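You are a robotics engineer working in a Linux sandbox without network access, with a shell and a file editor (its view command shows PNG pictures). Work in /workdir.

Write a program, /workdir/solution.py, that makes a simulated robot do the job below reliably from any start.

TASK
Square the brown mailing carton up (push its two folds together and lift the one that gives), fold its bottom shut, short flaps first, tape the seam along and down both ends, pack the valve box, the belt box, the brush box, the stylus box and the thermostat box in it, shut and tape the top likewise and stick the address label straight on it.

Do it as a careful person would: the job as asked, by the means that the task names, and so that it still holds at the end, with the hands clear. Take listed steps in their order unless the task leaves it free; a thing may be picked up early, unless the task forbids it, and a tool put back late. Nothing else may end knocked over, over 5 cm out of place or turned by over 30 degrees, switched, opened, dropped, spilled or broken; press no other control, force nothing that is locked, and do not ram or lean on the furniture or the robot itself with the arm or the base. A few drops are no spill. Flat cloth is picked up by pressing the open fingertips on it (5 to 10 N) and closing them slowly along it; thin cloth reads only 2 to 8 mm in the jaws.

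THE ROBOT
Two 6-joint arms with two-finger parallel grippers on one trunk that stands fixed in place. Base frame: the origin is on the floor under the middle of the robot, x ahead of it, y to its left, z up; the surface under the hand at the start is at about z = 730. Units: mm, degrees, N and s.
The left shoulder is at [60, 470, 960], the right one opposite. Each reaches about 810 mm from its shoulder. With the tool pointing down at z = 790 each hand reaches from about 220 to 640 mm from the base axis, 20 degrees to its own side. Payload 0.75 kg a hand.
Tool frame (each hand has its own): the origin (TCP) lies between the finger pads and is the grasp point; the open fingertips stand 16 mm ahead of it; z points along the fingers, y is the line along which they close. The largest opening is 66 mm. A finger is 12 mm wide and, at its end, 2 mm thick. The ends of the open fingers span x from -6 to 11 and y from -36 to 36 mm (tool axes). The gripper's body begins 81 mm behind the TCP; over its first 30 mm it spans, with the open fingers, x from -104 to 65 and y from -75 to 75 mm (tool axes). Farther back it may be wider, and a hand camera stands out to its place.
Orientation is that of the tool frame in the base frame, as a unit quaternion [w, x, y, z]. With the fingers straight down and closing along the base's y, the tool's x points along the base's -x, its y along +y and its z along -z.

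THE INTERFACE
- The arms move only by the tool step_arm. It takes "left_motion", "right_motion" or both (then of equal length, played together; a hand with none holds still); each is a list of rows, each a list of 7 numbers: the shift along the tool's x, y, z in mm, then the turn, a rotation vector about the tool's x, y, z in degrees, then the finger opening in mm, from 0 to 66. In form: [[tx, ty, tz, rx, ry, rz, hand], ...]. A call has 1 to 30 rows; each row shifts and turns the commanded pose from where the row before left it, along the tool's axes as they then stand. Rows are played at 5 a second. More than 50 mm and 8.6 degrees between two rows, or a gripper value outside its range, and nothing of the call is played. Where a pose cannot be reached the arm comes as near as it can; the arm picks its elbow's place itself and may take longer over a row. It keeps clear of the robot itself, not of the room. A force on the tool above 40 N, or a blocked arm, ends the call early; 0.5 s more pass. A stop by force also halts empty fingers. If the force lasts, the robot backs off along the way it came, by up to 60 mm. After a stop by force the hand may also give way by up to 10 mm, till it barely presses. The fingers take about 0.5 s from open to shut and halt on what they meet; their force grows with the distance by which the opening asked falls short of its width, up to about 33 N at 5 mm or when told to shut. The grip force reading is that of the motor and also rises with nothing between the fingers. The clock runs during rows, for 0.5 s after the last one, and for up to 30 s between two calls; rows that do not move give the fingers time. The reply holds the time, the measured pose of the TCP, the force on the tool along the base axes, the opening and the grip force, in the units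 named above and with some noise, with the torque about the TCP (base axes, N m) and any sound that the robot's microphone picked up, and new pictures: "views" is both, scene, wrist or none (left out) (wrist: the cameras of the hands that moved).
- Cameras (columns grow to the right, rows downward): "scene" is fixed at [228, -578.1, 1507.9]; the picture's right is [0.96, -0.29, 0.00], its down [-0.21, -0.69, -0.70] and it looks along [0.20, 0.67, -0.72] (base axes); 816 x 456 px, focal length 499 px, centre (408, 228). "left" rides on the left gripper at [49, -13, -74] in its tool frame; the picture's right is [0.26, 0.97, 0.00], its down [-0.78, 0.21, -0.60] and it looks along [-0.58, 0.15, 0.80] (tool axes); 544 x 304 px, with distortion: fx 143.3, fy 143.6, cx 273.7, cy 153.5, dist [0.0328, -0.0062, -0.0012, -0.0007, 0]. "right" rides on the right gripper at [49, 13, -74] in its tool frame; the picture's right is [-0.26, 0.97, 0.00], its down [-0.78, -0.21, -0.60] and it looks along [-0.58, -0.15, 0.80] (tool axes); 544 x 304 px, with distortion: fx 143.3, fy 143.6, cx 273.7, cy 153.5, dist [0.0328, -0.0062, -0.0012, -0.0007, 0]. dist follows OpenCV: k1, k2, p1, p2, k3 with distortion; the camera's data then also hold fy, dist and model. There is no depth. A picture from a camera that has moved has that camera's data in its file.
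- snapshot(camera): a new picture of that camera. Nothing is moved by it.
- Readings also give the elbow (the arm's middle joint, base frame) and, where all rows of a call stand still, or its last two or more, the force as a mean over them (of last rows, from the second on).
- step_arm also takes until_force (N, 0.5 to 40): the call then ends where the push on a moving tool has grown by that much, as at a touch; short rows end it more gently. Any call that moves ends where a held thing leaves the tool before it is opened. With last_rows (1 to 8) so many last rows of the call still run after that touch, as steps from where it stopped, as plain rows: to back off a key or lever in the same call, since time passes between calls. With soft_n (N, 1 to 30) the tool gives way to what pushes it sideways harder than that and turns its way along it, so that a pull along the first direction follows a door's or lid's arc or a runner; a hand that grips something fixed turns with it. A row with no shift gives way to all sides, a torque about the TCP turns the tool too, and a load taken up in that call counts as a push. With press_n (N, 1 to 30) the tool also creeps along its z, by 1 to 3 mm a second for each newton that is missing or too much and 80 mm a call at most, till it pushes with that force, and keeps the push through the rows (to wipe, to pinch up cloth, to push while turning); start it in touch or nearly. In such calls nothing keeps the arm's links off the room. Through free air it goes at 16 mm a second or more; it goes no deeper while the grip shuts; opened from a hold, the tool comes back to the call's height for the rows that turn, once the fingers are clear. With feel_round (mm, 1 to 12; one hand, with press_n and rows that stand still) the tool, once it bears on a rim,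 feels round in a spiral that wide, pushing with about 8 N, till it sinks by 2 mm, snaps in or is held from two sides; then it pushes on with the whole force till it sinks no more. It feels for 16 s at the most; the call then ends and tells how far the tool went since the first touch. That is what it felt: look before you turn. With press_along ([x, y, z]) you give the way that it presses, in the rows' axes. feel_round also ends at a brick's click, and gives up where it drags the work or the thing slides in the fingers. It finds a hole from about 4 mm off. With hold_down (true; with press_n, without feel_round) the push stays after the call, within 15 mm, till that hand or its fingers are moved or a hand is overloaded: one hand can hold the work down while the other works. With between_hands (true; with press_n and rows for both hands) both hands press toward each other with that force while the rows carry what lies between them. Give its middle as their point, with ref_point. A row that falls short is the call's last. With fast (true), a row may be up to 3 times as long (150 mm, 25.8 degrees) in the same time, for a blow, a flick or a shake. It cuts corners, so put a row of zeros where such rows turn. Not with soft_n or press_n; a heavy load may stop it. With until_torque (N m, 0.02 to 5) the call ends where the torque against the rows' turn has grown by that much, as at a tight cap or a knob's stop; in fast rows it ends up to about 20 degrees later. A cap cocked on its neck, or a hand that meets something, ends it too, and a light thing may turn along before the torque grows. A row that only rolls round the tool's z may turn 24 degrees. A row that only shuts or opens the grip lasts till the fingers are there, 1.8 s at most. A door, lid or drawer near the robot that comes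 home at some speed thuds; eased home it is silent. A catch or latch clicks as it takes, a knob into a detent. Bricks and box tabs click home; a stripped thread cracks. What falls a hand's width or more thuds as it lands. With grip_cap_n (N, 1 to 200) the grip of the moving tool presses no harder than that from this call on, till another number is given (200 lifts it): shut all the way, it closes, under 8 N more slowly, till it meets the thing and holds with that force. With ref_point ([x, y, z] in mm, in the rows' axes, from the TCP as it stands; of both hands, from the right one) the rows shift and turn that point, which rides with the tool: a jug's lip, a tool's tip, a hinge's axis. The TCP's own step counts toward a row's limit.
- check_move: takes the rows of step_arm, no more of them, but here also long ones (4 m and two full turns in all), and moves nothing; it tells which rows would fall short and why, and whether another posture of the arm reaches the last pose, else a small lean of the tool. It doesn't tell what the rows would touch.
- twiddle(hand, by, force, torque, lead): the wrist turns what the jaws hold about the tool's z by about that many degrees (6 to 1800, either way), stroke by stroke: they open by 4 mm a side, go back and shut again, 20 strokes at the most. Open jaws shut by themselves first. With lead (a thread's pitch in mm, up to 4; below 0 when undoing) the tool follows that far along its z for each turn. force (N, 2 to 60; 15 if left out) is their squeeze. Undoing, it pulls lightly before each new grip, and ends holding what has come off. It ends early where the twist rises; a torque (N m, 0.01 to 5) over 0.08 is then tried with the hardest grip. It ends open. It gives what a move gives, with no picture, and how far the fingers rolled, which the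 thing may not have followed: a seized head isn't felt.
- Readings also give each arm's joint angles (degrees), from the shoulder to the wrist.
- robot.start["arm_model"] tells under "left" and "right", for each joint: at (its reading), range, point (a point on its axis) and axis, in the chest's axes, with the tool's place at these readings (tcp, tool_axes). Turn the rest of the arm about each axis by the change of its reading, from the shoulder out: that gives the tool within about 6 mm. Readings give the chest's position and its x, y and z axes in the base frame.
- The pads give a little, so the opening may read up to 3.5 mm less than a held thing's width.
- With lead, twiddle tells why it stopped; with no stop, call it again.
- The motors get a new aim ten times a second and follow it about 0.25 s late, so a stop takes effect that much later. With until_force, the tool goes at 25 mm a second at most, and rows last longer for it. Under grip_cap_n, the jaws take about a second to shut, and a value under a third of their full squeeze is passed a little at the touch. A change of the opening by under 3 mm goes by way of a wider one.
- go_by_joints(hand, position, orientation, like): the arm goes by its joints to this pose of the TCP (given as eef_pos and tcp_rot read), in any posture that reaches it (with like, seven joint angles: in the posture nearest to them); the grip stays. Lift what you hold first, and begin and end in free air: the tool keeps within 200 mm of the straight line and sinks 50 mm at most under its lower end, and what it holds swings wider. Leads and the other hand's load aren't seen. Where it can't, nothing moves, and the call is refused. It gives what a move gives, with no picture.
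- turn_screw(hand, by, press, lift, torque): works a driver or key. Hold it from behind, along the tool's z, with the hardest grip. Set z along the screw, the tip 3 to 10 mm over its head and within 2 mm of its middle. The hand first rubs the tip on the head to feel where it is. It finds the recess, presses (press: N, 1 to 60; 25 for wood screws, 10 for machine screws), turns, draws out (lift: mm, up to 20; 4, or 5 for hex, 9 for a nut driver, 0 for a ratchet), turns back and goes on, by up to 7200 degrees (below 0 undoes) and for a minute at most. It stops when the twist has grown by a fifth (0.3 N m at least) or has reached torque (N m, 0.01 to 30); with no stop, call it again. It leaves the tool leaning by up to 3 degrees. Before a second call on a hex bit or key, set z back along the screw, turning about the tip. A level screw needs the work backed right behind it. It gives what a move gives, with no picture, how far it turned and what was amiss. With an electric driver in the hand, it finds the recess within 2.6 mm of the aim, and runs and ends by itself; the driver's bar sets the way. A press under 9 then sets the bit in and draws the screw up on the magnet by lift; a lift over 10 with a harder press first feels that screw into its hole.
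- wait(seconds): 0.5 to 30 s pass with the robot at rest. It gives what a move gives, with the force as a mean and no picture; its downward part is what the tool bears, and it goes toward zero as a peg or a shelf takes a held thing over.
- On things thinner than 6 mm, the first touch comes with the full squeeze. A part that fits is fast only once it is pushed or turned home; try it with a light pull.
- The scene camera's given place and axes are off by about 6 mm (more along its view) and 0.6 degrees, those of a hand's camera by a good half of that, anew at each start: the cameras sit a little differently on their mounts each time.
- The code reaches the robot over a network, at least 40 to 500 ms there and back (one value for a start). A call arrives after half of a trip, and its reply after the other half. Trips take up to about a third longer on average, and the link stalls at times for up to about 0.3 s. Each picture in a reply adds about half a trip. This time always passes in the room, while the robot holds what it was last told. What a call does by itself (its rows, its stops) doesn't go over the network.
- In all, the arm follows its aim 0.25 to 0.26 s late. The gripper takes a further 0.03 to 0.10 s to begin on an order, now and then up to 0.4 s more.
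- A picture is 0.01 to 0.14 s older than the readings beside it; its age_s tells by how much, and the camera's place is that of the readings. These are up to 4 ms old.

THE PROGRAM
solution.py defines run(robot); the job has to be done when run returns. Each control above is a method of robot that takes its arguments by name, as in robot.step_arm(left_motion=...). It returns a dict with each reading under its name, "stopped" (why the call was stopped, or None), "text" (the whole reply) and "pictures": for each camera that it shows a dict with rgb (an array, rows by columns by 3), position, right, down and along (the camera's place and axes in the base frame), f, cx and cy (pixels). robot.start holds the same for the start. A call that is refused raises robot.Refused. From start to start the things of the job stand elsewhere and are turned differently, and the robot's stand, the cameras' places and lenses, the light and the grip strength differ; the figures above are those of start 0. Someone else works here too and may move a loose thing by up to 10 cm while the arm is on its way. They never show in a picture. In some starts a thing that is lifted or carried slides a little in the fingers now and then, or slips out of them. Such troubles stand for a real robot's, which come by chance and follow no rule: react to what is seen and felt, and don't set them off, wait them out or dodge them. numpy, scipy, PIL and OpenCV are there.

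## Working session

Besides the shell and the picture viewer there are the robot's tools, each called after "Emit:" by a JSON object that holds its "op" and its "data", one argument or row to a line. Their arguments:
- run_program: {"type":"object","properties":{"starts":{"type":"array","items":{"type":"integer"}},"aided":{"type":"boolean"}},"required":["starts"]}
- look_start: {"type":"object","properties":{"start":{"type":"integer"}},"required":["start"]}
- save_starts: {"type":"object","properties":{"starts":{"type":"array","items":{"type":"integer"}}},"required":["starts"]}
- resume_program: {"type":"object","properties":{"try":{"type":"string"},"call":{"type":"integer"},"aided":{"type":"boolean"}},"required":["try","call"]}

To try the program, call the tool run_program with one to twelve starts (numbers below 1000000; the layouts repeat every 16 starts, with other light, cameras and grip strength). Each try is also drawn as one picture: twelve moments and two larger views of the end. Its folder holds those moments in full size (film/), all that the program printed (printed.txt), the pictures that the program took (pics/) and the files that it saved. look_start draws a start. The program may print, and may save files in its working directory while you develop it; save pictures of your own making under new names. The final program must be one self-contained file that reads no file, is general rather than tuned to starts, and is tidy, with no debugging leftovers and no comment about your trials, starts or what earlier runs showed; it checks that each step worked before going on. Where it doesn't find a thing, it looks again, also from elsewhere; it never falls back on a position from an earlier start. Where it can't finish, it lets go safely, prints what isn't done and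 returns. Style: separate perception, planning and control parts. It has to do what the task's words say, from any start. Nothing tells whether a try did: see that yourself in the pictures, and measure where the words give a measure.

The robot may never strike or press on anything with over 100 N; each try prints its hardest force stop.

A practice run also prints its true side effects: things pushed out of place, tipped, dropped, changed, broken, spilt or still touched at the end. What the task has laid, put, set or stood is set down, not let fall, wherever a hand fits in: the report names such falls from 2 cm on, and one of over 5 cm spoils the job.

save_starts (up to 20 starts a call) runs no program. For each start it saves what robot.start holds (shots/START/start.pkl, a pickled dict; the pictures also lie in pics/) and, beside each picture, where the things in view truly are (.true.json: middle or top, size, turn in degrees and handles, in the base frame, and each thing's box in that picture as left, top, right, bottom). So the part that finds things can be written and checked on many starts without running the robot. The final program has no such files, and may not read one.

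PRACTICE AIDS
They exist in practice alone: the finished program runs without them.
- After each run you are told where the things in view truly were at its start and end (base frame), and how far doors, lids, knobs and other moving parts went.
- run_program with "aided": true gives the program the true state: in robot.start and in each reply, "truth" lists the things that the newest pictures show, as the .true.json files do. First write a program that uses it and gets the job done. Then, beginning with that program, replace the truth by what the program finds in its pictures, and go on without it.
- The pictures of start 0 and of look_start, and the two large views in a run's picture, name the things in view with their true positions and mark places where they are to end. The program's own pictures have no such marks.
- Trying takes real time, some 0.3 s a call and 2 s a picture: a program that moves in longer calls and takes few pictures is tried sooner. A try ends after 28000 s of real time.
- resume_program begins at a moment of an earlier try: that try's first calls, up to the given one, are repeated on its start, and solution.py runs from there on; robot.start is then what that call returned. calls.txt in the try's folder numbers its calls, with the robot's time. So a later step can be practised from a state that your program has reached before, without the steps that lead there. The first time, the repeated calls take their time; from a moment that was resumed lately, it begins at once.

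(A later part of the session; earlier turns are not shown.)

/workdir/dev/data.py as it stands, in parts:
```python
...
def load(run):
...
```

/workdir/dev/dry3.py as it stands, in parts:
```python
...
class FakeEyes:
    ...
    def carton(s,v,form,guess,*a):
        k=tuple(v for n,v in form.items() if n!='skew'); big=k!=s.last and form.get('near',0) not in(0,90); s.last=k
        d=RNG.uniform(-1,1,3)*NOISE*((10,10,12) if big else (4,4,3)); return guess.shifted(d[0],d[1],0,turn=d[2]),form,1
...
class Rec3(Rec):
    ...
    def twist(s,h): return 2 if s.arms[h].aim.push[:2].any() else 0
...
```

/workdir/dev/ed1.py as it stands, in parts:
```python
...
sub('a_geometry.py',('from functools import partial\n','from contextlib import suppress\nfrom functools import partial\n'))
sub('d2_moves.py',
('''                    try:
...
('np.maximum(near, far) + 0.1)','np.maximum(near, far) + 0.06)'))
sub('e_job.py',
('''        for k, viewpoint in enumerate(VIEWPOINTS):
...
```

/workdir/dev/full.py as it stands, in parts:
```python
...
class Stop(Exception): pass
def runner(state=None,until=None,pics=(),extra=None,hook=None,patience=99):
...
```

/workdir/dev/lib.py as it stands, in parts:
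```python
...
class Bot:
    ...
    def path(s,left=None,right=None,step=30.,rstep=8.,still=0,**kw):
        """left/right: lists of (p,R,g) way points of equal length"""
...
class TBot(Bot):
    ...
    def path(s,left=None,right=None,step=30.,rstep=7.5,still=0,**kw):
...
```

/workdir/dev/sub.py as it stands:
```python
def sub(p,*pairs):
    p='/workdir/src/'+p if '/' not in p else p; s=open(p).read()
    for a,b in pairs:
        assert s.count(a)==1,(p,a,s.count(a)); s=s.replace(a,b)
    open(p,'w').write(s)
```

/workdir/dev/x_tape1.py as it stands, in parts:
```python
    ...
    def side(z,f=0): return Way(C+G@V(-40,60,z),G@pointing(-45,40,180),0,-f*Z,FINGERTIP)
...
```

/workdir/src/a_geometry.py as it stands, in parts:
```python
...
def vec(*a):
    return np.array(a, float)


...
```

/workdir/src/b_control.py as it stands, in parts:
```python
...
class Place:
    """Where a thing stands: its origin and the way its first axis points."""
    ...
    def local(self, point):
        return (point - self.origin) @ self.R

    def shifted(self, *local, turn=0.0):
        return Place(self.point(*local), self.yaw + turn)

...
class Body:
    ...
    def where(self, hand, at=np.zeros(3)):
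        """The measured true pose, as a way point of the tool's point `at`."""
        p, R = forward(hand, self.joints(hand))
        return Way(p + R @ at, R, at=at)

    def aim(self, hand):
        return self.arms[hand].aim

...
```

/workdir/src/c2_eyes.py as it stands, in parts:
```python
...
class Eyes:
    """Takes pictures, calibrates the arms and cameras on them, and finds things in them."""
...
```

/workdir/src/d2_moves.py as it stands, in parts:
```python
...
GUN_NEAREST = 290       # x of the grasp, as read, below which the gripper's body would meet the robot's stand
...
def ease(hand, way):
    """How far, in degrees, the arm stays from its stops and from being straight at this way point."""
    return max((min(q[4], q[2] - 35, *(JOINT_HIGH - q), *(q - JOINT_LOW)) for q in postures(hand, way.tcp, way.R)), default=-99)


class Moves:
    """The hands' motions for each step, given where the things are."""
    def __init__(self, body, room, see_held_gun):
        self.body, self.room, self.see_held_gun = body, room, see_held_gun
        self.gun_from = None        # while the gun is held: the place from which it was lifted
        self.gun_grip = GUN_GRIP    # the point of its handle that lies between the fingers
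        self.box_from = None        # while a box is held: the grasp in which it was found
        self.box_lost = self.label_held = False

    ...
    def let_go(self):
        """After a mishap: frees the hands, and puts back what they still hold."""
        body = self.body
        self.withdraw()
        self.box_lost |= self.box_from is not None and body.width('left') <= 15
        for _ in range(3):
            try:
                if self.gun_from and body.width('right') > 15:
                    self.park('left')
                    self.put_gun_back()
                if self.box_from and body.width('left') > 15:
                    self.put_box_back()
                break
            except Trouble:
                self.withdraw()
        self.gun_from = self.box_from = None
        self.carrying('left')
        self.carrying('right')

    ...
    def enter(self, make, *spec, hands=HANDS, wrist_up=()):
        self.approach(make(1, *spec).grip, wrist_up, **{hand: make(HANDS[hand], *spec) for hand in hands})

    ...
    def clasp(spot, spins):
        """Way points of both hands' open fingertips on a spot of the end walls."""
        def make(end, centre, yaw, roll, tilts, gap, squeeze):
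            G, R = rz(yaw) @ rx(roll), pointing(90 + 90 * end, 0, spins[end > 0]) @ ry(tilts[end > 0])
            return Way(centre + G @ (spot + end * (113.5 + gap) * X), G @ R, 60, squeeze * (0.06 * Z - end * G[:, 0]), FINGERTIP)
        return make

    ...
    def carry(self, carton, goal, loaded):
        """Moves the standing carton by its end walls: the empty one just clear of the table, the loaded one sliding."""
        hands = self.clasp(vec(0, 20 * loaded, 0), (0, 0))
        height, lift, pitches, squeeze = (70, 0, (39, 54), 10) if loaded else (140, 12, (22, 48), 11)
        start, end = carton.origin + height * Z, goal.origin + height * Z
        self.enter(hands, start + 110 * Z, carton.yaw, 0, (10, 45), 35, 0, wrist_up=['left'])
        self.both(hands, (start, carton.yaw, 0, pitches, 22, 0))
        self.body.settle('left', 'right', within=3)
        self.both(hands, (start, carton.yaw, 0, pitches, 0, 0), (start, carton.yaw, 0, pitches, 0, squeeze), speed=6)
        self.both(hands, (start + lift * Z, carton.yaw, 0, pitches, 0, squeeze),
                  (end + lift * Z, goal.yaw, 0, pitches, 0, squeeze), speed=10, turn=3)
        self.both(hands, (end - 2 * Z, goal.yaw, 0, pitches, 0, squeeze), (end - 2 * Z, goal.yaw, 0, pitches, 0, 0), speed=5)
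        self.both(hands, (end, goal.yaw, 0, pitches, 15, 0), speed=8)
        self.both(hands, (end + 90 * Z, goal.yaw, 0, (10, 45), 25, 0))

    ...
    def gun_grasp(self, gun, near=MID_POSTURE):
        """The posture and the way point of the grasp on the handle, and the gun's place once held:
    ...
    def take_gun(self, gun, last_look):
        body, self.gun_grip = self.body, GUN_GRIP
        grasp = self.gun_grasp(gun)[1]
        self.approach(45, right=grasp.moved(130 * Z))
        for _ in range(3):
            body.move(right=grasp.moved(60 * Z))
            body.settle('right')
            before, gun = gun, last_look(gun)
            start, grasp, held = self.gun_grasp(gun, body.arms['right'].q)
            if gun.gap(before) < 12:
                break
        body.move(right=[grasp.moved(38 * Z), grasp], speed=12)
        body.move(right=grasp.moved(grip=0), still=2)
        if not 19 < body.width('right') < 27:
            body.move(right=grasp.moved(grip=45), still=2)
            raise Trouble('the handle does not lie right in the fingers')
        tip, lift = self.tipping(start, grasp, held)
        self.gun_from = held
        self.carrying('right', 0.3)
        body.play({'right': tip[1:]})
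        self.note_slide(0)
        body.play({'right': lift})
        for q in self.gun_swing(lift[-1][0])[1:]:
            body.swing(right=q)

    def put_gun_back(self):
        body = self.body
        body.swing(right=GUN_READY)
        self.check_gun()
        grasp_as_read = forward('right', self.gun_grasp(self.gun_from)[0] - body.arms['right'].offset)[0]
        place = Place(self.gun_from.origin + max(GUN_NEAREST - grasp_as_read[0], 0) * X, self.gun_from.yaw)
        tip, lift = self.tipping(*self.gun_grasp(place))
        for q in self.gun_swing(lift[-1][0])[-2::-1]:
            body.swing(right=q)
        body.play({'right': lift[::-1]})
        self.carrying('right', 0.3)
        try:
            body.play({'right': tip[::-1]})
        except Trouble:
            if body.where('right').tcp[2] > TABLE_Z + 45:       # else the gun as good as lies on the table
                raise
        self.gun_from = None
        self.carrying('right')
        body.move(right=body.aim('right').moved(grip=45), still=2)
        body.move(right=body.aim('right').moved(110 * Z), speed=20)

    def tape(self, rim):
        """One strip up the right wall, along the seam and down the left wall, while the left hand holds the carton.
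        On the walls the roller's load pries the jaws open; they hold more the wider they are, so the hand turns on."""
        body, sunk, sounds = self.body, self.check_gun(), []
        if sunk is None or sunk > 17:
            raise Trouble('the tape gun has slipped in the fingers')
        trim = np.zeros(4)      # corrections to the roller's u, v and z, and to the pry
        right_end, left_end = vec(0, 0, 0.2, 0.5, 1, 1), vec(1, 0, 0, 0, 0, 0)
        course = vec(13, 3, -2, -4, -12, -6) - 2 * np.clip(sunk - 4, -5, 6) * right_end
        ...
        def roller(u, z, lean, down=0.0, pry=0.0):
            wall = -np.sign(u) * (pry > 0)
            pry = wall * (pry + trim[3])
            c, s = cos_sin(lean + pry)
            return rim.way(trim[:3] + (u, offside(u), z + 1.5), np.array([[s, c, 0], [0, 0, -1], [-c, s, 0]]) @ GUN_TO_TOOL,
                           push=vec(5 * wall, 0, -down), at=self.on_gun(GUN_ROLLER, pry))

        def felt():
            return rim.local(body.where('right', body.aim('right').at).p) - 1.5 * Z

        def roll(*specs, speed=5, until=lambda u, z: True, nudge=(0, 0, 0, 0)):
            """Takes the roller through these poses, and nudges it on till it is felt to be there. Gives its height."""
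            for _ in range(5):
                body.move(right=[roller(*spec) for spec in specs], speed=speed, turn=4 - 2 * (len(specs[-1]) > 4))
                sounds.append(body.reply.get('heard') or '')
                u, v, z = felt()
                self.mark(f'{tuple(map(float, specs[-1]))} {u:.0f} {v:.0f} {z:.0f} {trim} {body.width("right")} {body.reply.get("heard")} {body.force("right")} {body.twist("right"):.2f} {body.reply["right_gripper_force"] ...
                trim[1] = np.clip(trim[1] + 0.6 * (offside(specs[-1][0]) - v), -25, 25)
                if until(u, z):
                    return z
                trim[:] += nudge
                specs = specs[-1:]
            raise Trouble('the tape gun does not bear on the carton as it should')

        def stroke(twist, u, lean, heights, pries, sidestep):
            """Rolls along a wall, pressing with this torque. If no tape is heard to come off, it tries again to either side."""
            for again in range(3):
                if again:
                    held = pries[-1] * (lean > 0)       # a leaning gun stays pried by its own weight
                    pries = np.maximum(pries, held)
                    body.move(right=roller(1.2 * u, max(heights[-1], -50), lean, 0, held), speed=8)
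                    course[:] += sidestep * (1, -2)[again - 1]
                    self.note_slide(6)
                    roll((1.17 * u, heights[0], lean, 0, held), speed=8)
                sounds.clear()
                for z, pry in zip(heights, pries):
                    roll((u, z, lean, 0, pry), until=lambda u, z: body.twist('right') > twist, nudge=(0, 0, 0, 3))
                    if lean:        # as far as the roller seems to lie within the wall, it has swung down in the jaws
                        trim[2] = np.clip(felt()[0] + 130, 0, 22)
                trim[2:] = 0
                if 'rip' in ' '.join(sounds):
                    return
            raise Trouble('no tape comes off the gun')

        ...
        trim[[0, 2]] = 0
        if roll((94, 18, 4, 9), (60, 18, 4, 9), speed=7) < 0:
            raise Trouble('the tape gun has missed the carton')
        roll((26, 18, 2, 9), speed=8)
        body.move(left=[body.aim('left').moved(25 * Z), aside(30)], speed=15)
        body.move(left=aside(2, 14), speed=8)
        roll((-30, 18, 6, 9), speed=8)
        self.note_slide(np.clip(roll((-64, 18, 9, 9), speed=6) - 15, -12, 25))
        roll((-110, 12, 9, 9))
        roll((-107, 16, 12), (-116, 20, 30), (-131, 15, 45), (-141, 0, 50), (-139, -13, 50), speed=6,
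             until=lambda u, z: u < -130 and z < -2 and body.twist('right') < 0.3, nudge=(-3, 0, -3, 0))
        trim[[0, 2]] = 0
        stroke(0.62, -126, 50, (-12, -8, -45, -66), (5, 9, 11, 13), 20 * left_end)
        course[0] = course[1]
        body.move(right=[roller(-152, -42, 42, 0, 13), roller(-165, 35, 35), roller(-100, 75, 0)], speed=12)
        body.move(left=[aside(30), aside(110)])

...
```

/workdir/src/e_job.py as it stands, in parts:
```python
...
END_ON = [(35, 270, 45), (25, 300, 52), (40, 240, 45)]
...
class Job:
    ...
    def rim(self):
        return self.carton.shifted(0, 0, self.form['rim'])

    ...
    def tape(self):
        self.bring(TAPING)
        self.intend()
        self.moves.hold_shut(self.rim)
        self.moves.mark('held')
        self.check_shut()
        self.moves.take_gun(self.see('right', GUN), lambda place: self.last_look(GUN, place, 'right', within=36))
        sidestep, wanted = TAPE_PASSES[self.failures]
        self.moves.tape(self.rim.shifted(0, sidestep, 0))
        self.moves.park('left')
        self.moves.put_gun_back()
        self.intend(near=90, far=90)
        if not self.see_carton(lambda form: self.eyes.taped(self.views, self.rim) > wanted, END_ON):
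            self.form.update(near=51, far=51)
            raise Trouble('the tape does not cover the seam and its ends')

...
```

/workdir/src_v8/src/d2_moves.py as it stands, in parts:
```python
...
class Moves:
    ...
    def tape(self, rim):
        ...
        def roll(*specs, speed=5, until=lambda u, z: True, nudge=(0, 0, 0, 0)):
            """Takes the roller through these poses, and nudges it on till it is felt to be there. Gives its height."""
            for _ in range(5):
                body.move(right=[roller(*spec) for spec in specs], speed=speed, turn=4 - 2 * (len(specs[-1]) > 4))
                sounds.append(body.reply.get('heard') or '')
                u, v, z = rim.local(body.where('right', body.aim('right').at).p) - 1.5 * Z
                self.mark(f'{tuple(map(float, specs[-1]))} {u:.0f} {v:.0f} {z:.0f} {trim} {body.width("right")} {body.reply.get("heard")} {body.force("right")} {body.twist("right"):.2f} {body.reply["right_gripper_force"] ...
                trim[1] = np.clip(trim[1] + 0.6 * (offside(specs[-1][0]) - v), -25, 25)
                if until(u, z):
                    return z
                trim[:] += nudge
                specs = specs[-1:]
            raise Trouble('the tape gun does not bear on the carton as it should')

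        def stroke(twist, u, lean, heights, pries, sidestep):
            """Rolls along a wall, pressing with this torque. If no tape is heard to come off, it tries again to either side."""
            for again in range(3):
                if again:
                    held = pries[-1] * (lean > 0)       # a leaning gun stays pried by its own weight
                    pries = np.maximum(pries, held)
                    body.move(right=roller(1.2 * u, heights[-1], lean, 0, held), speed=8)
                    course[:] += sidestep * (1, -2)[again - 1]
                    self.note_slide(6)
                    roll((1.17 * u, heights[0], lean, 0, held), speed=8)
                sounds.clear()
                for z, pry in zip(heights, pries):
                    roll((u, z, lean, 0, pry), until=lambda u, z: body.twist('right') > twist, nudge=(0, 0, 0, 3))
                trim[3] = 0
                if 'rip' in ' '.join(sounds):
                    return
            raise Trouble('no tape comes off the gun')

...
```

```bash
cd /workdir; for s in 65 67 71 76; do echo == $s; grep -B9 "does not bear" runs/079_start$s/dev.txt | cut -c1-150; done | head -120
```

```text
== 65
  278 -- (-126.0, -12.0, 50.0, 0.0, 5.0) -105 17 2 [ 0.  -1.6  0.   0. ] 24.5 None [ 0.2 16.7 -6.4] 0.55 19.4
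  279 -- (-126.0, -12.0, 50.0, 0.0, 5.0) -104 15 2 [ 0.  -3.8  0.   3. ] 25.8 None [ 0.6 16.  -6.6] 0.54 20.4
  280 -- (-126.0, -12.0, 50.0, 0.0, 5.0) -105 14 2 [ 0.  -5.3  0.   6. ] 27.3 None [ 0.4 16.7 -7.3] 0.57 20.3
  281 -- (-126.0, -12.0, 50.0, 0.0, 5.0) -107 13 0 [ 0.  -6.1  0.   9. ] 28.4 None [ 1.7 16.5 -7.5] 0.82 20.2
  282 -- (-126.0, -8.0, 50.0, 0.0, 9.0) -91 17 30 [ 0.  -5.8 22.   9. ] 28.6 None [-1.   3.1 -8.5] 0.00 20.4
  283 -- (-126.0, -8.0, 50.0, 0.0, 9.0) -90 15 29 [ 0. -8. 22. 12.] 28.6 None [ 2.9 15.  -6.1] 0.08 19.9
  284 -- (-126.0, -8.0, 50.0, 0.0, 9.0) -91 13 29 [ 0.  -9.4 22.  15. ] 28.6 None [ 1.7  9.5 -7. ] 0.13 20.2
  285 -- (-126.0, -8.0, 50.0, 0.0, 9.0) -91 13 30 [ 0.  -9.5 22.  18. ] 28.6 snap [ 3.3 14.4 -6.3] 0.10 19.4
  286 -- (-126.0, -8.0, 50.0, 0.0, 9.0) -89 12 31 [ 0.  -9.3 22.  21. ] 28.6 None [ 0.6  4.6 -6.4] 0.01 19.8
Trouble with "tape the bottom": the tape gun does not bear on the carton as it should
--
  356 -- (-126.0, -12.0, 50.0, 0.0, 5.0) -103 15 -5 [ 0.  -2.5  0.   0. ] 24.4 None [ 0.5 15.1 -6.5] 0.50 20.5
  357 -- (-126.0, -12.0, 50.0, 0.0, 5.0) -102 14 -4 [ 0.  -3.8  0.   3. ] 25.7 None [ 0.1 16.  -6.7] 0.57 19.9
  358 -- (-126.0, -12.0, 50.0, 0.0, 5.0) -103 13 -4 [ 0.  -4.7  0.   6. ] 27.1 None [ 1.  14.5 -8. ] 0.60 19.7
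  359 -- (-126.0, -12.0, 50.0, 0.0, 5.0) -106 12 -6 [ 0.  -4.8  0.   9. ] 28.2 None [-0.5 12.3 -7.6] 0.85 19.9
  360 -- (-126.0, -8.0, 50.0, 0.0, 9.0) -99 15 26 [ 0.  -4.4 22.   9. ] 27.2 None [ 0.5  4.6 -7.3] 0.02 19.9
  361 -- (-126.0, -8.0, 50.0, 0.0, 9.0) -90 17 25 [ 0.  -5.4 22.  12. ] 27.2 None [ 2.6 13.4 -7. ] 0.11 20.0
  362 -- (-126.0, -8.0, 50.0, 0.0, 9.0) -89 14 22 [ 0. -8. 22. 15.] 27.2 None [ 2.3 14.  -6.7] 0.09 20.0
  363 -- (-126.0, -8.0, 50.0, 0.0, 9.0) -89 13 24 [ 0.  -8.4 22.  18. ] 27.2 None [ 1.5  3.  -6.8] 0.03 19.3
  364 -- (-126.0, -8.0, 50.0, 0.0, 9.0) -91 12 23 [ 0.  -8.3 22.  21. ] 27.2 None [ 1.  11.9 -7.5] 0.13 19.4
Trouble with "tape the bottom": the tape gun does not bear on the carton as it should
--
  671 -- (-126.0, -12.0, 50.0, 0.0, 5.0) -102 12 -5 [ 0.  -5.8  0.   3. ] 26.8 snap [-2.   3.  -7.9] 0.51 19.9
  672 -- (-126.0, -12.0, 50.0, 0.0, 5.0) -105 13 -1 [ 0.  -5.2  0.   6. ] 27.7 None [-2.9 -5.2 -5. ] 0.59 20.1
  673 -- (-126.0, -12.0, 50.0, 0.0, 5.0) -107 14 -3 [ 0.  -5.5  0.   9. ] 28.9 rip [-2.1  1.5 -5.8] 0.91 20.3
  674 -- (-126.0, -8.0, 50.0, 0.0, 9.0) -113 9 17 [ 0.  -6.2 22.   9. ] 29.8 rip [-2.3  9.2 -9.7] 1.08 19.6
  675 -- (-126.0, -45.0, 50.0, 0.0, 11.0) -86 23 -7 [ 0.  -4.1 16.8  9. ] 24.1 rip [ -1.8 -10.2   0.8] 0.31 18.5
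  676 -- (-126.0, -45.0, 50.0, 0.0, 11.0) -87 15 -16 [  0.  -10.   16.8  12. ] 24.1 snap [ 2.7 13.7 -7.8] 0.05 19.0
  677 -- (-126.0, -45.0, 50.0, 0.0, 11.0) -86 13 -20 [  0.  -11.3  16.8  15. ] 24.1 None [ 1.6 12.  -8.9] 0.10 18.3
  678 -- (-126.0, -45.0, 50.0, 0.0, 11.0) -85 14 -19 [  0.  -11.6  16.8  18. ] 24.1 None [ 1.8  5.6 -8. ] 0.06 18.6
  679 -- (-126.0, -45.0, 50.0, 0.0, 11.0) -85 12 -19 [  0.  -11.9  16.8  21. ] 24.1 None [ 1.4  2.4 -7.8] 0.07 18.9
Trouble with "tape the top": the tape gun does not bear on the carton as it should
--
  754 -- (-139.0, -13.0, 50.0) -141 11 -5 [-3.  -3.9 -3.   0. ] 21.7 None [ -1.2 -14.3  -1.5] 0.04 20.5
  755 -- (-126.0, -12.0, 50.0, 0.0, 5.0) -107 16 -4 [ 0.  -2.9  0.   0. ] 25.1 rip [ 0.5 16.4 -9.3] 0.48 19.8
  756 -- (-126.0, -12.0, 50.0, 0.0, 5.0) -107 16 -4 [ 0.  -4.5  0.   3. ] 26.0 None [ 0.8 17.  -9.1] 0.60 19.6
  757 -- (-126.0, -12.0, 50.0, 0.0, 5.0) -106 13 -3 [ 0.  -6.1  0.   6. ] 27.1 None [ 0.9 17.  -9.3] 0.69 19.8
  758 -- (-126.0, -8.0, 50.0, 0.0, 9.0) -108 13 25 [ 0.  -6.2 22.   6. ] 28.3 rip [-0.9  5.4 -7.6] 0.19 20.6
  759 -- (-126.0, -8.0, 50.0, 0.0, 9.0) -95 18 29 [ 0.  -6.2 22.   9. ] 28.3 rip [ 1.4 -0.2 -8. ] 0.03 20.1
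  760 -- (-126.0, -8.0, 50.0, 0.0, 9.0) -93 14 24 [ 0.  -9.2 22.  12. ] 28.3 None [ 3.  14.4 -8.2] 0.11 20.0
  761 -- (-126.0, -8.0, 50.0, 0.0, 9.0) -93 13 23 [  0.  -10.1  22.   15. ] 28.3 None [ 2.3 14.6 -7.9] 0.10 19.9
  762 -- (-126.0, -8.0, 50.0, 0.0, 9.0) -92 13 23 [  0.  -10.1  22.   18. ] 28.3 snap [ 0.8  1.8 -8. ] 0.05 19.9
Trouble with "tape the top": the tape gun does not bear on the carton as it should
--
  838 -- (-139.0, -13.0, 50.0) -145 14 -2 [-6.  -3.2 -6.   0. ] 21.2 None [ 0.1 -5.9 -2. ] 0.12 20.3
  839 -- (-126.0, -12.0, 50.0, 0.0, 5.0) -109 15 1 [ 0.  -3.8  0.   0. ] 23.9 None [ 0.  17.  -8.6] 0.55 19.7
  840 -- (-126.0, -12.0, 50.0, 0.0, 5.0) -108 14 2 [ 0.  -4.7  0.   3. ] 25.2 None [ 0.1 16.3 -8.8] 0.57 19.7
  841 -- (-126.0, -12.0, 50.0, 0.0, 5.0) -108 13 2 [ 0.  -5.5  0.   6. ] 26.9 rip [ 0.4 14.7 -9. ] 0.72 19.6
  842 -- (-126.0, -8.0, 50.0, 0.0, 9.0) -106 12 29 [ 0.  -5.8 21.7  6. ] 27.8 rip, rip [-0.8  4.1 -6.8] 0.18 19.9
  843 -- (-126.0, -8.0, 50.0, 0.0, 9.0) -95 18 30 [ 0.  -4.9 21.7  9. ] 26.7 None [ 0.5  2.6 -7. ] 0.11 19.7
  844 -- (-126.0, -8.0, 50.0, 0.0, 9.0) -92 16 26 [ 0.  -7.8 21.7 12. ] 26.7 None [ 2.9 13.9 -7.9] 0.08 20.1
  845 -- (-126.0, -8.0, 50.0, 0.0, 9.0) -93 14 27 [ 0.  -9.4 21.7 15. ] 26.7 None [ 1.8 13.9 -7.7] 0.07 19.8
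  846 -- (-126.0, -8.0, 50.0, 0.0, 9.0) -94 12 28 [  0.  -10.   21.7  18. ] 26.7 snap [ 1.8 14.5 -8.3] 0.14 20.0
Trouble with "tape the top": the tape gun does not bear on the carton as it should
== 67
  197 -- (-126.0, -12.0, 50.0, 0.0, 5.0) -111 15 -2 [ 0.  -0.3  0.   0. ] 24.3 None [-1.6 18.7 -6.4] 0.57 19.7
  198 -- (-126.0, -12.0, 50.0, 0.0, 5.0) -109 15 -1 [ 0.  -1.7  0.   3. ] 25.7 None [-1.2 18.  -6.8] 0.57 19.6
  199 -- (-126.0, -12.0, 50.0, 0.0, 5.0) -111 15 -2 [ 0.  -2.9  0.   6. ] 26.8 None [-1.2 17.9 -6.5] 0.62 20.2
  200 -- (-126.0, -12.0, 50.0, 0.0, 5.0) -111 13 -2 [ 0.  -3.8  0.   9. ] 28.0 None [-1.3 18.  -7.3] 0.83 20.0
  201 -- (-126.0, -8.0, 50.0, 0.0, 9.0) -110 12 27 [ 0.  -4.  19.5  9. ] 29.0 None [-1.5  3.2 -6.9] 0.16 20.2
  202 -- (-126.0, -8.0, 50.0, 0.0, 9.0) -99 16 27 [ 0.  -3.3 19.5 12. ] 28.6 None [-1.7  0.3 -6.5] 0.03 20.2
  203 -- (-126.0, -8.0, 50.0, 0.0, 9.0) -98 15 22 [ 0.  -5.3 19.5 15. ] 28.6 None [ 0.3 15.  -5.8] 0.20 20.1
  204 -- (-126.0, -8.0, 50.0, 0.0, 9.0) -97 14 22 [ 0.  -6.6 19.5 18. ] 28.6 snap [ 1.6 15.5 -4.8] 0.12 20.0
  205 -- (-126.0, -8.0, 50.0, 0.0, 9.0) -95 13 23 [ 0.  -7.5 19.5 21. ] 28.6 None [ 0.9 16.3 -5.8] 0.10 19.7
Trouble with "tape the bottom": the tape gun does not bear on the carton as it should
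--
  528 -- (-64.0, 18.0, 9.0, 9.0) -57 1 32 [  0. -12.   0.   0.] 19.0 None [-0.1 -5.3 11.2] 0.23 20.2
  529 -- (-110.0, 12.0, 9.0, 9.0) -102 3 14 [  0.  -11.4   0.    0. ] 19.2 snap [-0.1 -5.9  6.7] 0.20 20.3
  530 -- (-139.0, -13.0, 50.0) -136 13 -7 [ 0.  -8.3  0.   0. ] 19.2 None [-0.1 -6.7 -0.8] 0.01 19.6
  531 -- (-126.0, -12.0, 50.0, 0.0, 5.0) -108 12 -3 [ 0. -8.  0.  0.] 23.7 None [-2.1 18.  -9.1] 0.62 19.7
  532 -- (-126.0, -8.0, 50.0, 0.0, 9.0) -108 13 24 [ 0.  -7.5 21.5  0. ] 25.3 None [-2.   6.  -8.4] 0.54 19.8
  533 -- (-126.0, -8.0, 50.0, 0.0, 9.0) -108 15 29 [ 0.  -7.4 21.5  3. ] 25.7 rip [-2.1  8.  -6. ] 0.25 19.7
  534 -- (-126.0, -8.0, 50.0, 0.0, 9.0) -90 21 28 [ 0.  -8.6 21.5  6. ] 25.3 None [ 1.9 13.7 -6.9] 0.11 19.8
  535 -- (-126.0, -8.0, 50.0, 0.0, 9.0) -91 15 22 [  0.  -13.4  21.5   9. ] 25.3 snap [ 1.8 15.5 -8.5] 0.13 20.0
  536 -- (-126.0, -8.0, 50.0, 0.0, 9.0) -90 13 24 [  0.  -14.7  21.5  12. ] 25.3 None [ 1.4 15.5 -7.5] 0.01 20.0
Trouble with "tape the top": the tape gun does not bear on the carton as it should
== 71
  199 -- (-126.0, -8.0, 50.0, 0.0, 9.0) -120 13 8 [ 0.  -0.5  9.2  0. ] 24.2 None [-2.7 11.  -7.8] 0.85 32.4
  200 -- (-126.0, -45.0, 50.0, 0.0, 11.0) -124 18 8 [ 0.  -0.7  9.8  0. ] 24.3 rip [-3.3  6.3  7.2] 0.07 32.7
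  201 -- (-126.0, -45.0, 50.0, 0.0, 11.0) -131 12 1 [ 0.  -3.5  9.8  3. ] 24.0 None [-3.5 17.   2.7] 0.35 32.9
  202 -- (-126.0, -45.0, 50.0, 0.0, 11.0) -133 10 -6 [ 0.  -3.1  9.8  6. ] 24.0 None [-4.9  7.4  0. ] 0.81 32.6
  203 -- (-126.0, -66.0, 50.0, 0.0, 13.0) -130 13 -33 [ 0. -1.  0.  6.] 21.8 None [-4.7  9.   4.2] 0.17 32.8
  204 -- (-126.0, -66.0, 50.0, 0.0, 13.0) -102 20 -38 [ 0.  -1.1  0.   9. ] 21.8 None [-0.1  1.6  0.8] 0.47 33.3
  205 -- (-126.0, -66.0, 50.0, 0.0, 13.0) -90 20 -48 [ 0.  -5.4  0.  12. ] 21.5 snap [ 1.6  9.9 -5.9] 0.07 33.3
  206 -- (-126.0, -66.0, 50.0, 0.0, 13.0) -92 15 -54 [ 0.  -9.3  0.  15. ] 21.5 None [ 2.7 12.2 -7.1] 0.16 33.1
  207 -- (-126.0, -66.0, 50.0, 0.0, 13.0) -92 13 -54 [  0.  -10.4   0.   18. ] 21.5 None [ 1.4 11.4 -7.5] 0.07 33.1
Trouble with "tape the bottom": the tape gun does not bear on the carton as it should
== 76
  433 -- (-126.0, -8.0, 50.0, 0.0, 9.0) -114 14 18 [ 0.   1.3 19.5  6. ] 28.6 rip [-2.  15.1 -9.3] 0.94 23.1
  434 -- (-126.0, -45.0, 50.0, 0.0, 11.0) -129 13 8 [ 0.   0.6 16.   6. ] 26.4 rip [-4.6  1.4  8.4] 0.02 23.2
  435 -- (-126.0, -45.0, 50.0, 0.0, 11.0) -133 11 3 [ 0.   0.7 16.   9. ] 26.7 None [-4.8 10.6  5.2] 0.54 23.2
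  436 -- (-126.0, -45.0, 50.0, 0.0, 11.0) -134 10 2 [ 0.   1.8 16.  12. ] 27.4 None [-6.8  3.3  3.1] 0.65 22.6
  437 -- (-126.0, -66.0, 50.0, 0.0, 13.0) -138 10 -32 [ 0.   3.3  0.  12. ] 23.9 None [-6.  -1.8  4. ] 0.08 23.6
  438 -- (-126.0, -66.0, 50.0, 0.0, 13.0) -139 10 -35 [ 0.   5.1  0.  15. ] 24.8 None [-6.3 -2.7  4.2] 0.36 23.3
  439 -- (-126.0, -66.0, 50.0, 0.0, 13.0) -140 10 -38 [ 0.   6.6  0.  18. ] 25.4 None [-7.2 -1.9  2.5] 0.41 23.6
  440 -- (-126.0, -66.0, 50.0, 0.0, 13.0) -141 10 -41 [ 0.   8.4  0.  21. ] 26.1 None [-8.1 -2.3  3. ] 0.53 23.2
  441 -- (-126.0, -66.0, 50.0, 0.0, 13.0) -91 33 -51 [ 0.  10.2  0.  24. ] 24.8 snap [-1.3 -2.6 -1.6] 0.10 22.8
Trouble with "tape the top": the tape gun does not bear on the carton as it should
```

```bash
cd /workdir; sed -n '/call 207/,$p' runs/079_start71/dev.txt | cut -c1-170 | head -24; grep -h "see GUN" runs/079*/dev.txt | cut -c1-110 | head -30; for d in runs/07[3456]_*; do python3 - $d <<'E'
import sys,pickle; sys.path.insert(0,'/workdir/dev')
import re
d=sys.argv[1]
import pickle,io
class U(pickle.Unpickler):
    def find_class(s,m,n): return (lambda b:None) if n=='unjpg' else super().find_class(m,n)
try: L=U(open(d+'/log.pkl','rb')).load()
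except Exception as e: sys.exit()
f=[r['right_gripper_force'] for r in L if 20<r.get('right_grip_width',0)<28 and r.get('right_gripper_force',0)>10]
if f: print(d[-2:],round(sorted(f)[len(f)//2]),end='; ')
E
done
```

```text
   at ['tape:206', 'tape:593', 'stroke:562', 'roll:548'] call 207
   bB=90 fB=90 lB=95 rB=92 bT=-4 bW=92 lW=88
  220 -- gun in hand [-9.  0.  1.] [-48.3 -17.5  20. ]
STEP 6 tape the bottom call 229 t=437
  233 carton (423,-53,-48.0) 3 145 70 0.82 213 guess (410,-35,-55.4) true (421,-50,-47.0) 2 95 92 90 90
Trouble with "tape the bottom": the right hand cannot reach [ 522. -163.  980.]
   at ['tape:199', 'bring:170', 'carry:254', 'enter:107', 'approach:54'] call 233
   bB=90 fB=90 lB=95 rB=92 fT=0 bW=92 lW=88 rW=88
STEP 6 tape the bottom call 236 t=446
  240 carton (422,-53,-48.2) 2 115 66 0.81 236 guess (409,-35,-56.2) true (421,-50,-47.0) 2 95 92 90 90
Trouble with "tape the bottom": the right hand cannot reach [ 521. -163.  980.]
   at ['tape:199', 'bring:170', 'carry:254', 'enter:107', 'approach:54'] call 240
   bB=90 fB=90 lB=95 rB=92 fT=0 bW=92 lW=88 rW=88
STEP 6 tape the bottom call 243 t=450
  247 carton (422,-53,-48.4) 2 145 70 0.79 211 guess (409,-35,-56.2) true (421,-50,-47.0) 2 95 92 90 90
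Trouble with "tape the bottom": the right hand cannot reach [ 521. -164.  980.]
   at ['tape:199', 'bring:170', 'carry:254', 'enter:107', 'approach:54'] call 247
   bB=90 fB=90 lB=95 rB=92 fT=0 bW=92 lW=88 rW=88
STEP 6 tape the bottom call 250 t=455
  254 carton (422,-52,-48.5) 2 160 70 0.78 207 guess (409,-35,-56.2) true (421,-50,-47.0) 2 95 92 90 90
Trouble with "tape the bottom": the right hand cannot reach [ 520. -164.  980.]
   at ['tape:199', 'bring:170', 'carry:254', 'enter:107', 'approach:54'] call 254
   bB=90 fB=90 lB=95 rB=92 fT=0 bW=92 lW=88 rW=88
STEP 6 tape the bottom call 257 t=460
  154 see GUN (581,-380,-5.8) 0.83 81 guess (582,-380,-5.4) true (576,-386,-6.0)
  159 see GUN (579,-380,-6.1) 0.78 67 guess (581,-380,-5.8) true (576,-386,-6.0)
  240 see GUN (579,-380,-7.8) 0.84 74 guess (581,-380,-5.8) true (575,-383,-7.0)
  244 see GUN (577,-378,-7.7) 0.74 64 guess (579,-380,-7.8) true (575,-383,-7.0)
  319 see GUN (588,-373,-10.8) 0.73 77 guess (579,-380,-7.8) true (581,-378,-11.0)
  324 see GUN (589,-373,-11.2) 0.65 55 guess (588,-373,-10.8) true (581,-378,-11.0)
  397 see GUN (597,-376,-10.8) 0.76 74 guess (588,-373,-10.8) true (593,-381,-11.0)
  401 see GUN (595,-375,-11.5) 0.76 65 guess (597,-376,-10.8) true (593,-381,-11.0)
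  634 see GUN (597,-374,-11.4) 0.86 84 guess (597,-376,-10.8) true (592,-379,-12.0)
  638 see GUN (595,-373,-11.8) 0.74 64 guess (597,-374,-11.4) true (592,-379,-12.0)
  717 see GUN (602,-376,-12.0) 0.87 77 guess (597,-374,-11.4) true (599,-380,-12.0)
  721 see GUN (608,-376,-12.1) 0.63 60 guess (602,-376,-12.0) true (599,-380,-12.0)
  799 see GUN (616,-377,-12.5) 0.76 71 guess (602,-376,-12.0) true (613,-383,-13.0)
  804 see GUN (621,-378,-12.9) 0.56 56 guess (616,-377,-12.5) true (613,-383,-13.0)
  163 see GUN (429,-476,7.3) 0.71 76 guess (428,-476,6.9) true (433,-476,7.0)
  167 see GUN (423,-476,7.4) 0.84 67 guess (429,-476,7.3) true (433,-476,7.0)
  239 see GUN (433,-475,7.1) 0.90 80 guess (429,-476,7.3) true (438,-474,7.0)
  244 see GUN (430,-473,7.5) 0.84 68 guess (433,-475,7.1) true (438,-474,7.0)
  497 see GUN (438,-470,8.0) 0.79 90 guess (433,-475,7.1) true (439,-470,8.0)
  501 see GUN (430,-470,8.2) 0.80 66 guess (438,-470,8.0) true (439,-470,8.0)
  574 see GUN (446,-471,8.2) 0.96 82 guess (438,-470,8.0) true (450,-470,8.0)
  578 see GUN (443,-470,8.2) 0.72 62 guess (446,-471,8.2) true (450,-470,8.0)
  160 see GUN (510,-365,8.7) 0.42 42 guess (512,-363,9.3) true (515,-360,10.0)
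  163 see GUN (510,-365,9.0) 0.86 70 guess (512,-363,9.3) true (515,-360,10.0)
  167 see GUN (508,-365,8.5) 0.87 84 guess (510,-365,9.0) true (515,-360,10.0)
  156 see GUN (328,-450,-5.9) 0.42 38 guess (347,-445,-3.6) true (350,-447,-3.0)
  159 see GUN (344,-445,-2.9) 0.51 42 guess (347,-445,-3.6) true (350,-447,-3.0)
  162 see GUN (342,-445,-3.4) 0.83 67 guess (344,-445,-2.9) true (350,-447,-3.0)
  393 see GUN (328,-449,-9.4) 0.42 38 guess (344,-445,-2.9) true (358,-446,-5.0)
  396 see GUN (354,-445,-4.8) 0.54 45 guess (344,-445,-2.9) true (358,-446,-5.0)
24 21; 29 33; 31 23; 34 21; 20 26; 24 21; 34 21; 35 33; 36 25; 37 33; 38 30; 39 25; 42 31; 43 27; 48 31; 49 20; 50 33; 51 33; 56 25; 57 28; 60 33; 61 33; 62 33; 63 26; 
```

```bash
cd /workdir/dev; cat > ed2.py <<'E'
from sub import sub
sub('d2_moves.py',
('''        def felt():
            return rim.local(body.where('right', body.aim('right').at).p) - 1.5 * Z

''',''),
('''                u, v, z = felt()
''','''                u, v, z = rim.local(body.where('right', body.aim('right').at).p) - 1.5 * Z
'''),
('''                    if lean:        # as far as the roller seems to lie within the wall, it has swung down in the jaws
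                        trim[2] = np.clip(felt()[0] + 130, 0, 22)
                trim[2:] = 0
                if 'rip' in ' '.join(sounds):
                    return
''','''                heard = ' '.join(sounds)
                if lean and 'rip' in heard and (mending or 'snap' in heard):
                    z = 14      # a strip that has snapped has left the corner bare, so the roller goes back up over it
                    roll((u, z, lean, 0, pry))
                trim[3] = 0
                if 'rip' in heard:
                    return z
'''),
('''If no tape is heard to come off, it tries again to either side."""''','''If no tape is heard to come off, it tries again to either side.
            Gives the height at which it ends."""'''),
('''roller(1.2 * u, max(heights[-1], -50), lean, 0, held)''','''roller(1.2 * u, heights[-1], lean, 0, held)'''),
('''        roll((-110, 12, 9, 9))
        roll((-107, 16, 12), (-116, 20, 30), (-131, 15, 45), (-141, 0, 50), (-139, -13, 50), speed=6,
             until=lambda u, z: u < -130 and z < -2 and body.twist('right') < 0.3, nudge=(-3, 0, -3, 0))
        trim[[0, 2]] = 0
        stroke(0.62, -126, 50, (-12, -8, -45, -66), (5, 9, 11, 13), 20 * left_end)
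''','''        roll((-106 - 3 * mending, 12, 9, 9))
        roll((-105, 16, 12), (-115, 20, 30), (-131, 15, 45), (-141, -2, 50), (-139, -17, 50), speed=6,
             until=lambda u, z: u < -130 and z < -6 and body.twist('right') < 0.3, nudge=(-3, 0, -3, 0))
        trim[[0, 2]] = 0
        end = stroke(0.62, -126, 50, (-16, -13, -33, -50), (5, 9, 11, 13), 20 * left_end)
'''),
('''[roller(-152, -42, 42, 0, 13), roller(-165, 35, 35), roller(-100, 75, 0)]''','''[roller(-152, end + 8, 42, 0, 13), roller(-165, 35, 35), roller(-100, 75, 0)]'''),
('''    def tape(self, rim):''','''    def tape(self, rim, mending):'''),
('''        self.gun_from = None        # while the gun is held: the place from which it was lifted
''','''        self.gun_home = None        # the place from which the gun was first lifted
'''),
('''self.box_lost = self.label_held = False''','''self.gun_held = self.box_lost = self.label_held = False'''),
('''if self.gun_from and body.width''','''if self.gun_held and body.width'''),
('''        self.gun_from = self.box_from = None
''','''        self.gun_held, self.box_from = False, None
'''),
('''        self.gun_from = held
''','''        self.gun_held, self.gun_home = True, self.gun_home or held
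'''),
('''self.gun_grasp(self.gun_from)[0]''','''self.gun_grasp(self.gun_home)[0]'''),
('''Place(self.gun_from.origin + max(GUN_NEAREST - grasp_as_read[0], 0) * X, self.gun_from.yaw)''','''Place(self.gun_home.origin + max(GUN_NEAREST - grasp_as_read[0], 0) * X, self.gun_home.yaw)'''),
('''        self.gun_from = None
''','''        self.gun_held = False
'''),
('''        hands = self.clasp(vec(0, 20 * loaded, 0), (0, 0))
''',''),
('''        self.enter(hands, start + 110 * Z, carton.yaw, 0, (10, 45), 35, 0, wrist_up=['left'])
''','''        above = (start + 110 * Z, carton.yaw, 0, (10, 45), 35, 0)
        hands = max((self.clasp(vec(0, 20 * loaded - nearer, 0), (0, 0)) for nearer in (0, 20, 40)),
                    key=lambda make: min(ease('right', make(1, *above)), -8))
        self.enter(hands, *above, wrist_up=['left'])
'''))
sub('e_job.py',('self.moves.tape(self.rim.shifted(0, sidestep, 0))','self.moves.tape(self.rim.shifted(0, sidestep, 0), self.failures > 0)'))
E
PYTHONPATH=/workdir/dev python3 ed2.py; grep -n gun_from ../src/* full.py dry*.py; NOISE=1 python3 dry3.py 0 7 | head; python3 - <<'E'
from exp import *
for n in 0,20,40:
    w=Moves.clasp(vec(0,-n,0),(0,0))(1,vec(422,-53,980),-48,0,(10,45),35,0); print(n,ease('right',w))
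E
cat > ../solution.py <<'E'
import sys; sys.path.insert(0,'/workdir/dev')
from full import *
import full
J=[None]; passes=[0]
def hook(job,k):
    J[0]=job
    if k==6:
        passes[0]+=1
        if passes[0]>2: raise Stop()
_t=Eyes.taped
Eyes.taped=staticmethod(lambda v,r:_t(v,r)*(J[0].failures>0))
exp.END_ON[:]=exp.END_ON[:1]
run=runner(until=7,hook=hook,patience=4)
E
```

```text
time 889.6999999999991
spread_long_bo flare_long_flaps~ hands 0=24 7=24
spread_long_to flare_long_flaps~ hands 0=24 7=24
square_carton_ square_up r:handle 7=7
0 -99
20 -11.797045826413182
40 6.353110155732594
```

Emit:
{"op": "run_program", "data": {
  "starts": [65,67,76,24,31,34,49,39,71,61,50,38],
  "aided": true
}}

```text
start 65: the program ran to its end; ended at 565 s after 288 calls; force stops 0; side effects: none; picture: runs/080_start65/film.png
truly, at the start (base frame, mm): valve box middle [419.0, 458.0, 758.0], turned 91.0 degrees; brown mailing carton inside top [432.0, 97.0, 813.0], turned -97.0 degrees; belt box middle [535.0, 471.0, 751.0], turned 91.0 degrees; brush box middle [426.0, 335.0, 753.0], turned 91.0 degrees; stylus box middle [542.0, 371.0, 750.0], turned 91.0 degrees; thermostat box middle [529.0, 287.0, 755.0], turned 91.0 degrees; address label middle [659.0, -230.0, 805.0], turned -90.0 degrees; brown mailing carton back bottom flap middle [367.0, -56.0, 741.0], turned to 0.0 degrees (shut 90.0, open 0.0); brown mailing carton front bottom flap middle [386.0, 103.0, 732.0], turned to 0.0 degrees (shut 90.0, open 0.0); brown mailing carton back wall middle [457.0, -67.0, 741.0], turned to 178.0 degrees (shut 90.0, open 0.0); brown mailing carton left bottom flap middle [393.0, 132.0, 738.0], turned to 0.0 degrees (shut 90.0, open 0.0); order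 board middle [487.0, 382.0, 734.0], turned 1.0 degrees; brown mailing carton left wall middle [480.0, 121.0, 738.0], turned to 2.0 degrees (shut 90.0, open 0.0); brown mailing carton back top flap middle [548.0, -78.0, 741.0], turned to 0.0 degrees (shut 90.0, open 0.0); brown mailing carton left top flap middle [567.0, 111.0, 738.0], turned to 0.0 degrees (shut 90.0, open 0.0); brown mailing carton front top flap middle [567.0, 81.0, 732.0], turned to 0.0 degrees (shut 90.0, open 0.0)
truly, at the end (base frame, mm): brown mailing carton middle [342.0, -90.0, 861.0], turned -55.0 degrees; valve box middle [419.0, 458.0, 758.0], turned 91.0 degrees; brown mailing carton inside top [409.0, -42.0, 906.0], turned -55.0 degrees; belt box middle [535.0, 471.0, 751.0], turned 91.0 degrees; brush box middle [426.0, 335.0, 753.0], turned 91.0 degrees; stylus box middle [542.0, 371.0, 750.0], turned 91.0 degrees; thermostat box middle [529.0, 287.0, 755.0], turned 91.0 degrees; address label middle [659.0, -230.0, 805.0], turned -90.0 degrees; brown mailing carton left bottom flap middle [368.0, 12.0, 904.0], turned to 95.7 degrees (shut 90.0, open 0.0); brown mailing carton left wall middle [346.0, 46.0, 861.0], turned to 87.6 degrees (shut 90.0, open 0.0); brown mailing carton right bottom flap middle [453.0, -102.0, 906.0], turned to 93.5 degrees (shut 90.0, open 0.0); brown mailing carton right wall middle [476.0, -136.0, 861.0], turned to 87.6 degrees (shut 90.0, open 0.0); brown mailing carton front bottom flap middle [376.0, -66.0, 912.0], turned to 90.3 degrees (shut 90.0, open 0.0); brown mailing carton back bottom flap middle [446.0, -24.0, 912.0], turned to 90.4 degrees (shut 90.0, open 0.0); brown mailing carton back wall middle [479.0, 0.0, 861.0], turned to 92.4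 degrees (shut 90.0, open 0.0); brown mailing carton left top flap middle [346.0, 46.0, 774.0], turned to -0.0 degrees (shut 90.0, open 0.0)
truly, parts that move: brown mailing carton back bottom flap turns from 90 (shut) to 0 (open) degrees: 0 at the start, -54.3 to 90.6 on the way, 90.4 at the end; brown mailing carton front bottom flap turns from 90 (shut) to 0 (open) degrees: 0 at the start, -48.5 to 90.9 on the way, 90.3 at the end; brown mailing carton back wall turns from 90 (shut) to 0 (open) degrees: 178 at the start, 45 to 178 on the way, 92.4 at the end; brown mailing carton left bottom flap turns from 90 (shut) to 0 (open) degrees: 0 at the start, 0 to 158 on the way, 95.7 at the end; brown mailing carton left wall turns from 90 (shut) to 0 (open) degrees: 2 at the start, 2 to 110.4 on the way, 87.6 at the end; brown mailing carton back top flap turns from 90 (shut) to 0 (open) degrees: 0 at the start, 0 to 1.6 on the way, 0.6 at the end; brown mailing carton left top flap turns from 90 (shut) to 0 (open) degrees: 0 at the start, 0 to 0 on the way, -0 at the end; brown mailing carton front top flap turns from 90 (shut) to 0 (open) degrees: 0 at the start, -1.1 to 1.9 on the way, 0.9 at the end
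trouble 212 the tape does not cover the seam and its ends

start 67: the program ran to its end; ended at 650 s after 297 calls; force stops 0; side effects: none; picture: runs/080_start67/film.png
truly, at the start (base frame, mm): brown mailing carton middle [374.0, -16.0, 732.0], turned -67.0 degrees; valve box middle [319.0, 286.0, 758.0], turned -175.0 degrees; brown mailing carton inside top [333.0, -34.0, 813.0], turned -67.0 degrees; belt box middle [299.0, 400.0, 751.0], turned -175.0 degrees; brush box middle [441.0, 300.0, 753.0], turned -175.0 degrees; stylus box middle [398.0, 414.0, 750.0], turned -175.0 degrees; thermostat box middle [483.0, 406.0, 755.0], turned -175.0 degrees; address label middle [550.0, -310.0, 805.0], turned -97.0 degrees; order board middle [391.0, 358.0, 734.0], turned 95.0 degrees; brown mailing carton left bottom flap middle [282.0, -23.0, 738.0], turned to 0.0 degrees (shut 90.0, open 0.0); brown mailing carton front bottom flap middle [290.0, -52.0, 732.0], turned to 0.0 degrees (shut 90.0, open 0.0); brown mailing carton left wall middle [362.0, 11.0, 738.0], turned to 2.0 degrees (shut 90.0, open 0.0); brown mailing carton back bottom flap middle [353.0, -199.0, 741.0], turned to 0.0 degrees (shut 90.0, open 0.0); brown mailing carton back wall middle [437.0, -163.0, 741.0], turned to 178.0 degrees (shut 90.0, open 0.0); brown mailing carton left top flap middle [442.0, 46.0, 738.0], turned to 0.0 degrees (shut 90.0, open 0.0); brown mailing carton front top flap middle [458.0, 20.0, 732.0], turned to 0.0 degrees (shut 90.0, open 0.0)
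truly, at the end (base frame, mm): brown mailing carton middle [325.0, -66.0, 861.0], turned -51.0 degrees; valve box middle [319.0, 286.0, 758.0], turned -175.0 degrees; brown mailing carton inside top [388.0, -15.0, 906.0], turned -51.0 degrees; belt box middle [299.0, 400.0, 751.0], turned -175.0 degrees; brush box middle [441.0, 300.0, 753.0], turned -175.0 degrees; stylus box middle [398.0, 414.0, 750.0], turned -175.0 degrees; thermostat box middle [483.0, 406.0, 755.0], turned -175.0 degrees; address label middle [550.0, -310.0, 805.0], turned -97.0 degrees; brown mailing carton right bottom flap middle [436.0, -71.0, 906.0], turned to 92.9 degrees (shut 90.0, open 0.0); brown mailing carton left bottom flap middle [344.0, 37.0, 905.0], turned to 95.2 degrees (shut 90.0, open 0.0); brown mailing carton right wall middle [461.0, -104.0, 861.0], turned to 87.6 degrees (shut 90.0, open 0.0); brown mailing carton left wall middle [320.0, 70.0, 861.0], turned to 87.6 degrees (shut 90.0, open 0.0); brown mailing carton front bottom flap middle [356.0, -40.0, 912.0], turned to 90.3 degrees (shut 90.0, open 0.0); brown mailing carton back bottom flap middle [424.0, 6.0, 912.0], turned to 90.3 degrees (shut 90.0, open 0.0); brown mailing carton back wall middle [456.0, 32.0, 861.0], turned to 92.4 degrees (shut 90.0, open 0.0); brown mailing carton left top flap middle [320.0, 70.0, 774.0], turned to 0.0 degrees (shut 90.0, open 0.0)
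truly, parts that move: brown mailing carton left bottom flap turns from 90 (shut) to 0 (open) degrees: 0 at the start, 0 to 157.1 on the way, 95.2 at the end; brown mailing carton front bottom flap turns from 90 (shut) to 0 (open) degrees: 0 at the start, -53 to 90.6 on the way, 90.3 at the end; brown mailing carton left wall turns from 90 (shut) to 0 (open) degrees: 2 at the start, 2 to 109.6 on the way, 87.6 at the end; brown mailing carton back bottom flap turns from 90 (shut) to 0 (open) degrees: 0 at the start, -58.9 to 90.4 on the way, 90.3 at the end; brown mailing carton back wall turns from 90 (shut) to 0 (open) degrees: 178 at the start, 45 to 178 on the way, 92.4 at the end; brown mailing carton left top flap turns from 90 (shut) to 0 (open) degrees: 0 at the start, 0 to 0 on the way, 0 at the end; brown mailing carton front top flap turns from 90 (shut) to 0 (open) degrees: 0 at the start, 0 to 1.4 on the way, 1.4 at the end; brown mailing carton back top flap turns from 90 (shut) to 0 (open) degrees: 0 at the start, 0 to 1.5 on the way, 0.2 at the end
trouble 224 the tape does not cover the seam and its ends

start 76: the program ran to its end; ended at 672 s after 287 calls; force stops 0; side effects: none; picture: runs/080_start76/film.png
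truly, at the start (base frame, mm): brown mailing carton middle [310.0, 18.0, 732.0], turned -94.0 degrees; valve box middle [422.0, 444.0, 758.0], turned 11.0 degrees; brown mailing carton inside top [266.0, 21.0, 813.0], turned -94.0 degrees; belt box middle [453.0, 332.0, 751.0], turned 11.0 degrees; brush box middle [302.0, 418.0, 753.0], turned 11.0 degrees; stylus box middle [356.0, 309.0, 750.0], turned 11.0 degrees; thermostat box middle [270.0, 308.0, 755.0], turned 11.0 degrees; address label middle [492.0, -262.0, 805.0], turned -95.0 degrees; order board middle [358.0, 365.0, 734.0], turned -79.0 degrees; brown mailing carton left wall middle [312.0, 48.0, 738.0], turned to 2.0 degrees (shut 90.0, open 0.0); brown mailing carton back wall middle [300.0, -141.0, 741.0], turned to 178.0 degrees (shut 90.0, open 0.0); brown mailing carton left bottom flap middle [225.0, 54.0, 738.0], turned to 0.0 degrees (shut 90.0, open 0.0); brown mailing carton front bottom flap middle [219.0, 24.0, 732.0], turned to 0.0 degrees (shut 90.0, open 0.0); brown mailing carton back bottom flap middle [208.0, -135.0, 741.0], turned to 0.0 degrees (shut 90.0, open 0.0); brown mailing carton left top flap middle [399.0, 43.0, 738.0], turned to 0.0 degrees (shut 90.0, open 0.0); brown mailing carton front top flap middle [401.0, 12.0, 732.0], turned to 0.0 degrees (shut 90.0, open 0.0)
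truly, at the end (base frame, mm): brown mailing carton middle [323.0, -81.0, 861.0], turned -54.0 degrees; valve box middle [422.0, 444.0, 758.0], turned 11.0 degrees; brown mailing carton inside top [390.0, -33.0, 906.0], turned -54.0 degrees; belt box middle [453.0, 332.0, 751.0], turned 11.0 degrees; brush box middle [302.0, 418.0, 753.0], turned 11.0 degrees; stylus box middle [356.0, 309.0, 750.0], turned 11.0 degrees; thermostat box middle [270.0, 308.0, 755.0], turned 11.0 degrees; address label middle [492.0, -262.0, 805.0], turned -95.0 degrees; brown mailing carton right bottom flap middle [434.0, -93.0, 906.0], turned to 93.4 degrees (shut 90.0, open 0.0); brown mailing carton left bottom flap middle [349.0, 21.0, 904.0], turned to 95.4 degrees (shut 90.0, open 0.0); brown mailing carton left wall middle [327.0, 55.0, 861.0], turned to 87.6 degrees (shut 90.0, open 0.0); brown mailing carton right wall middle [457.0, -127.0, 861.0], turned to 87.6 degrees (shut 90.0, open 0.0); brown mailing carton front bottom flap middle [356.0, -57.0, 912.0], turned to 90.3 degrees (shut 90.0, open 0.0); brown mailing carton back bottom flap middle [427.0, -15.0, 912.0], turned to 90.4 degrees (shut 90.0, open 0.0); brown mailing carton back wall middle [460.0, 9.0, 861.0], turned to 92.4 degrees (shut 90.0, open 0.0); label feeder middle [518.0, -265.0, 767.0], turned -95.0 degrees
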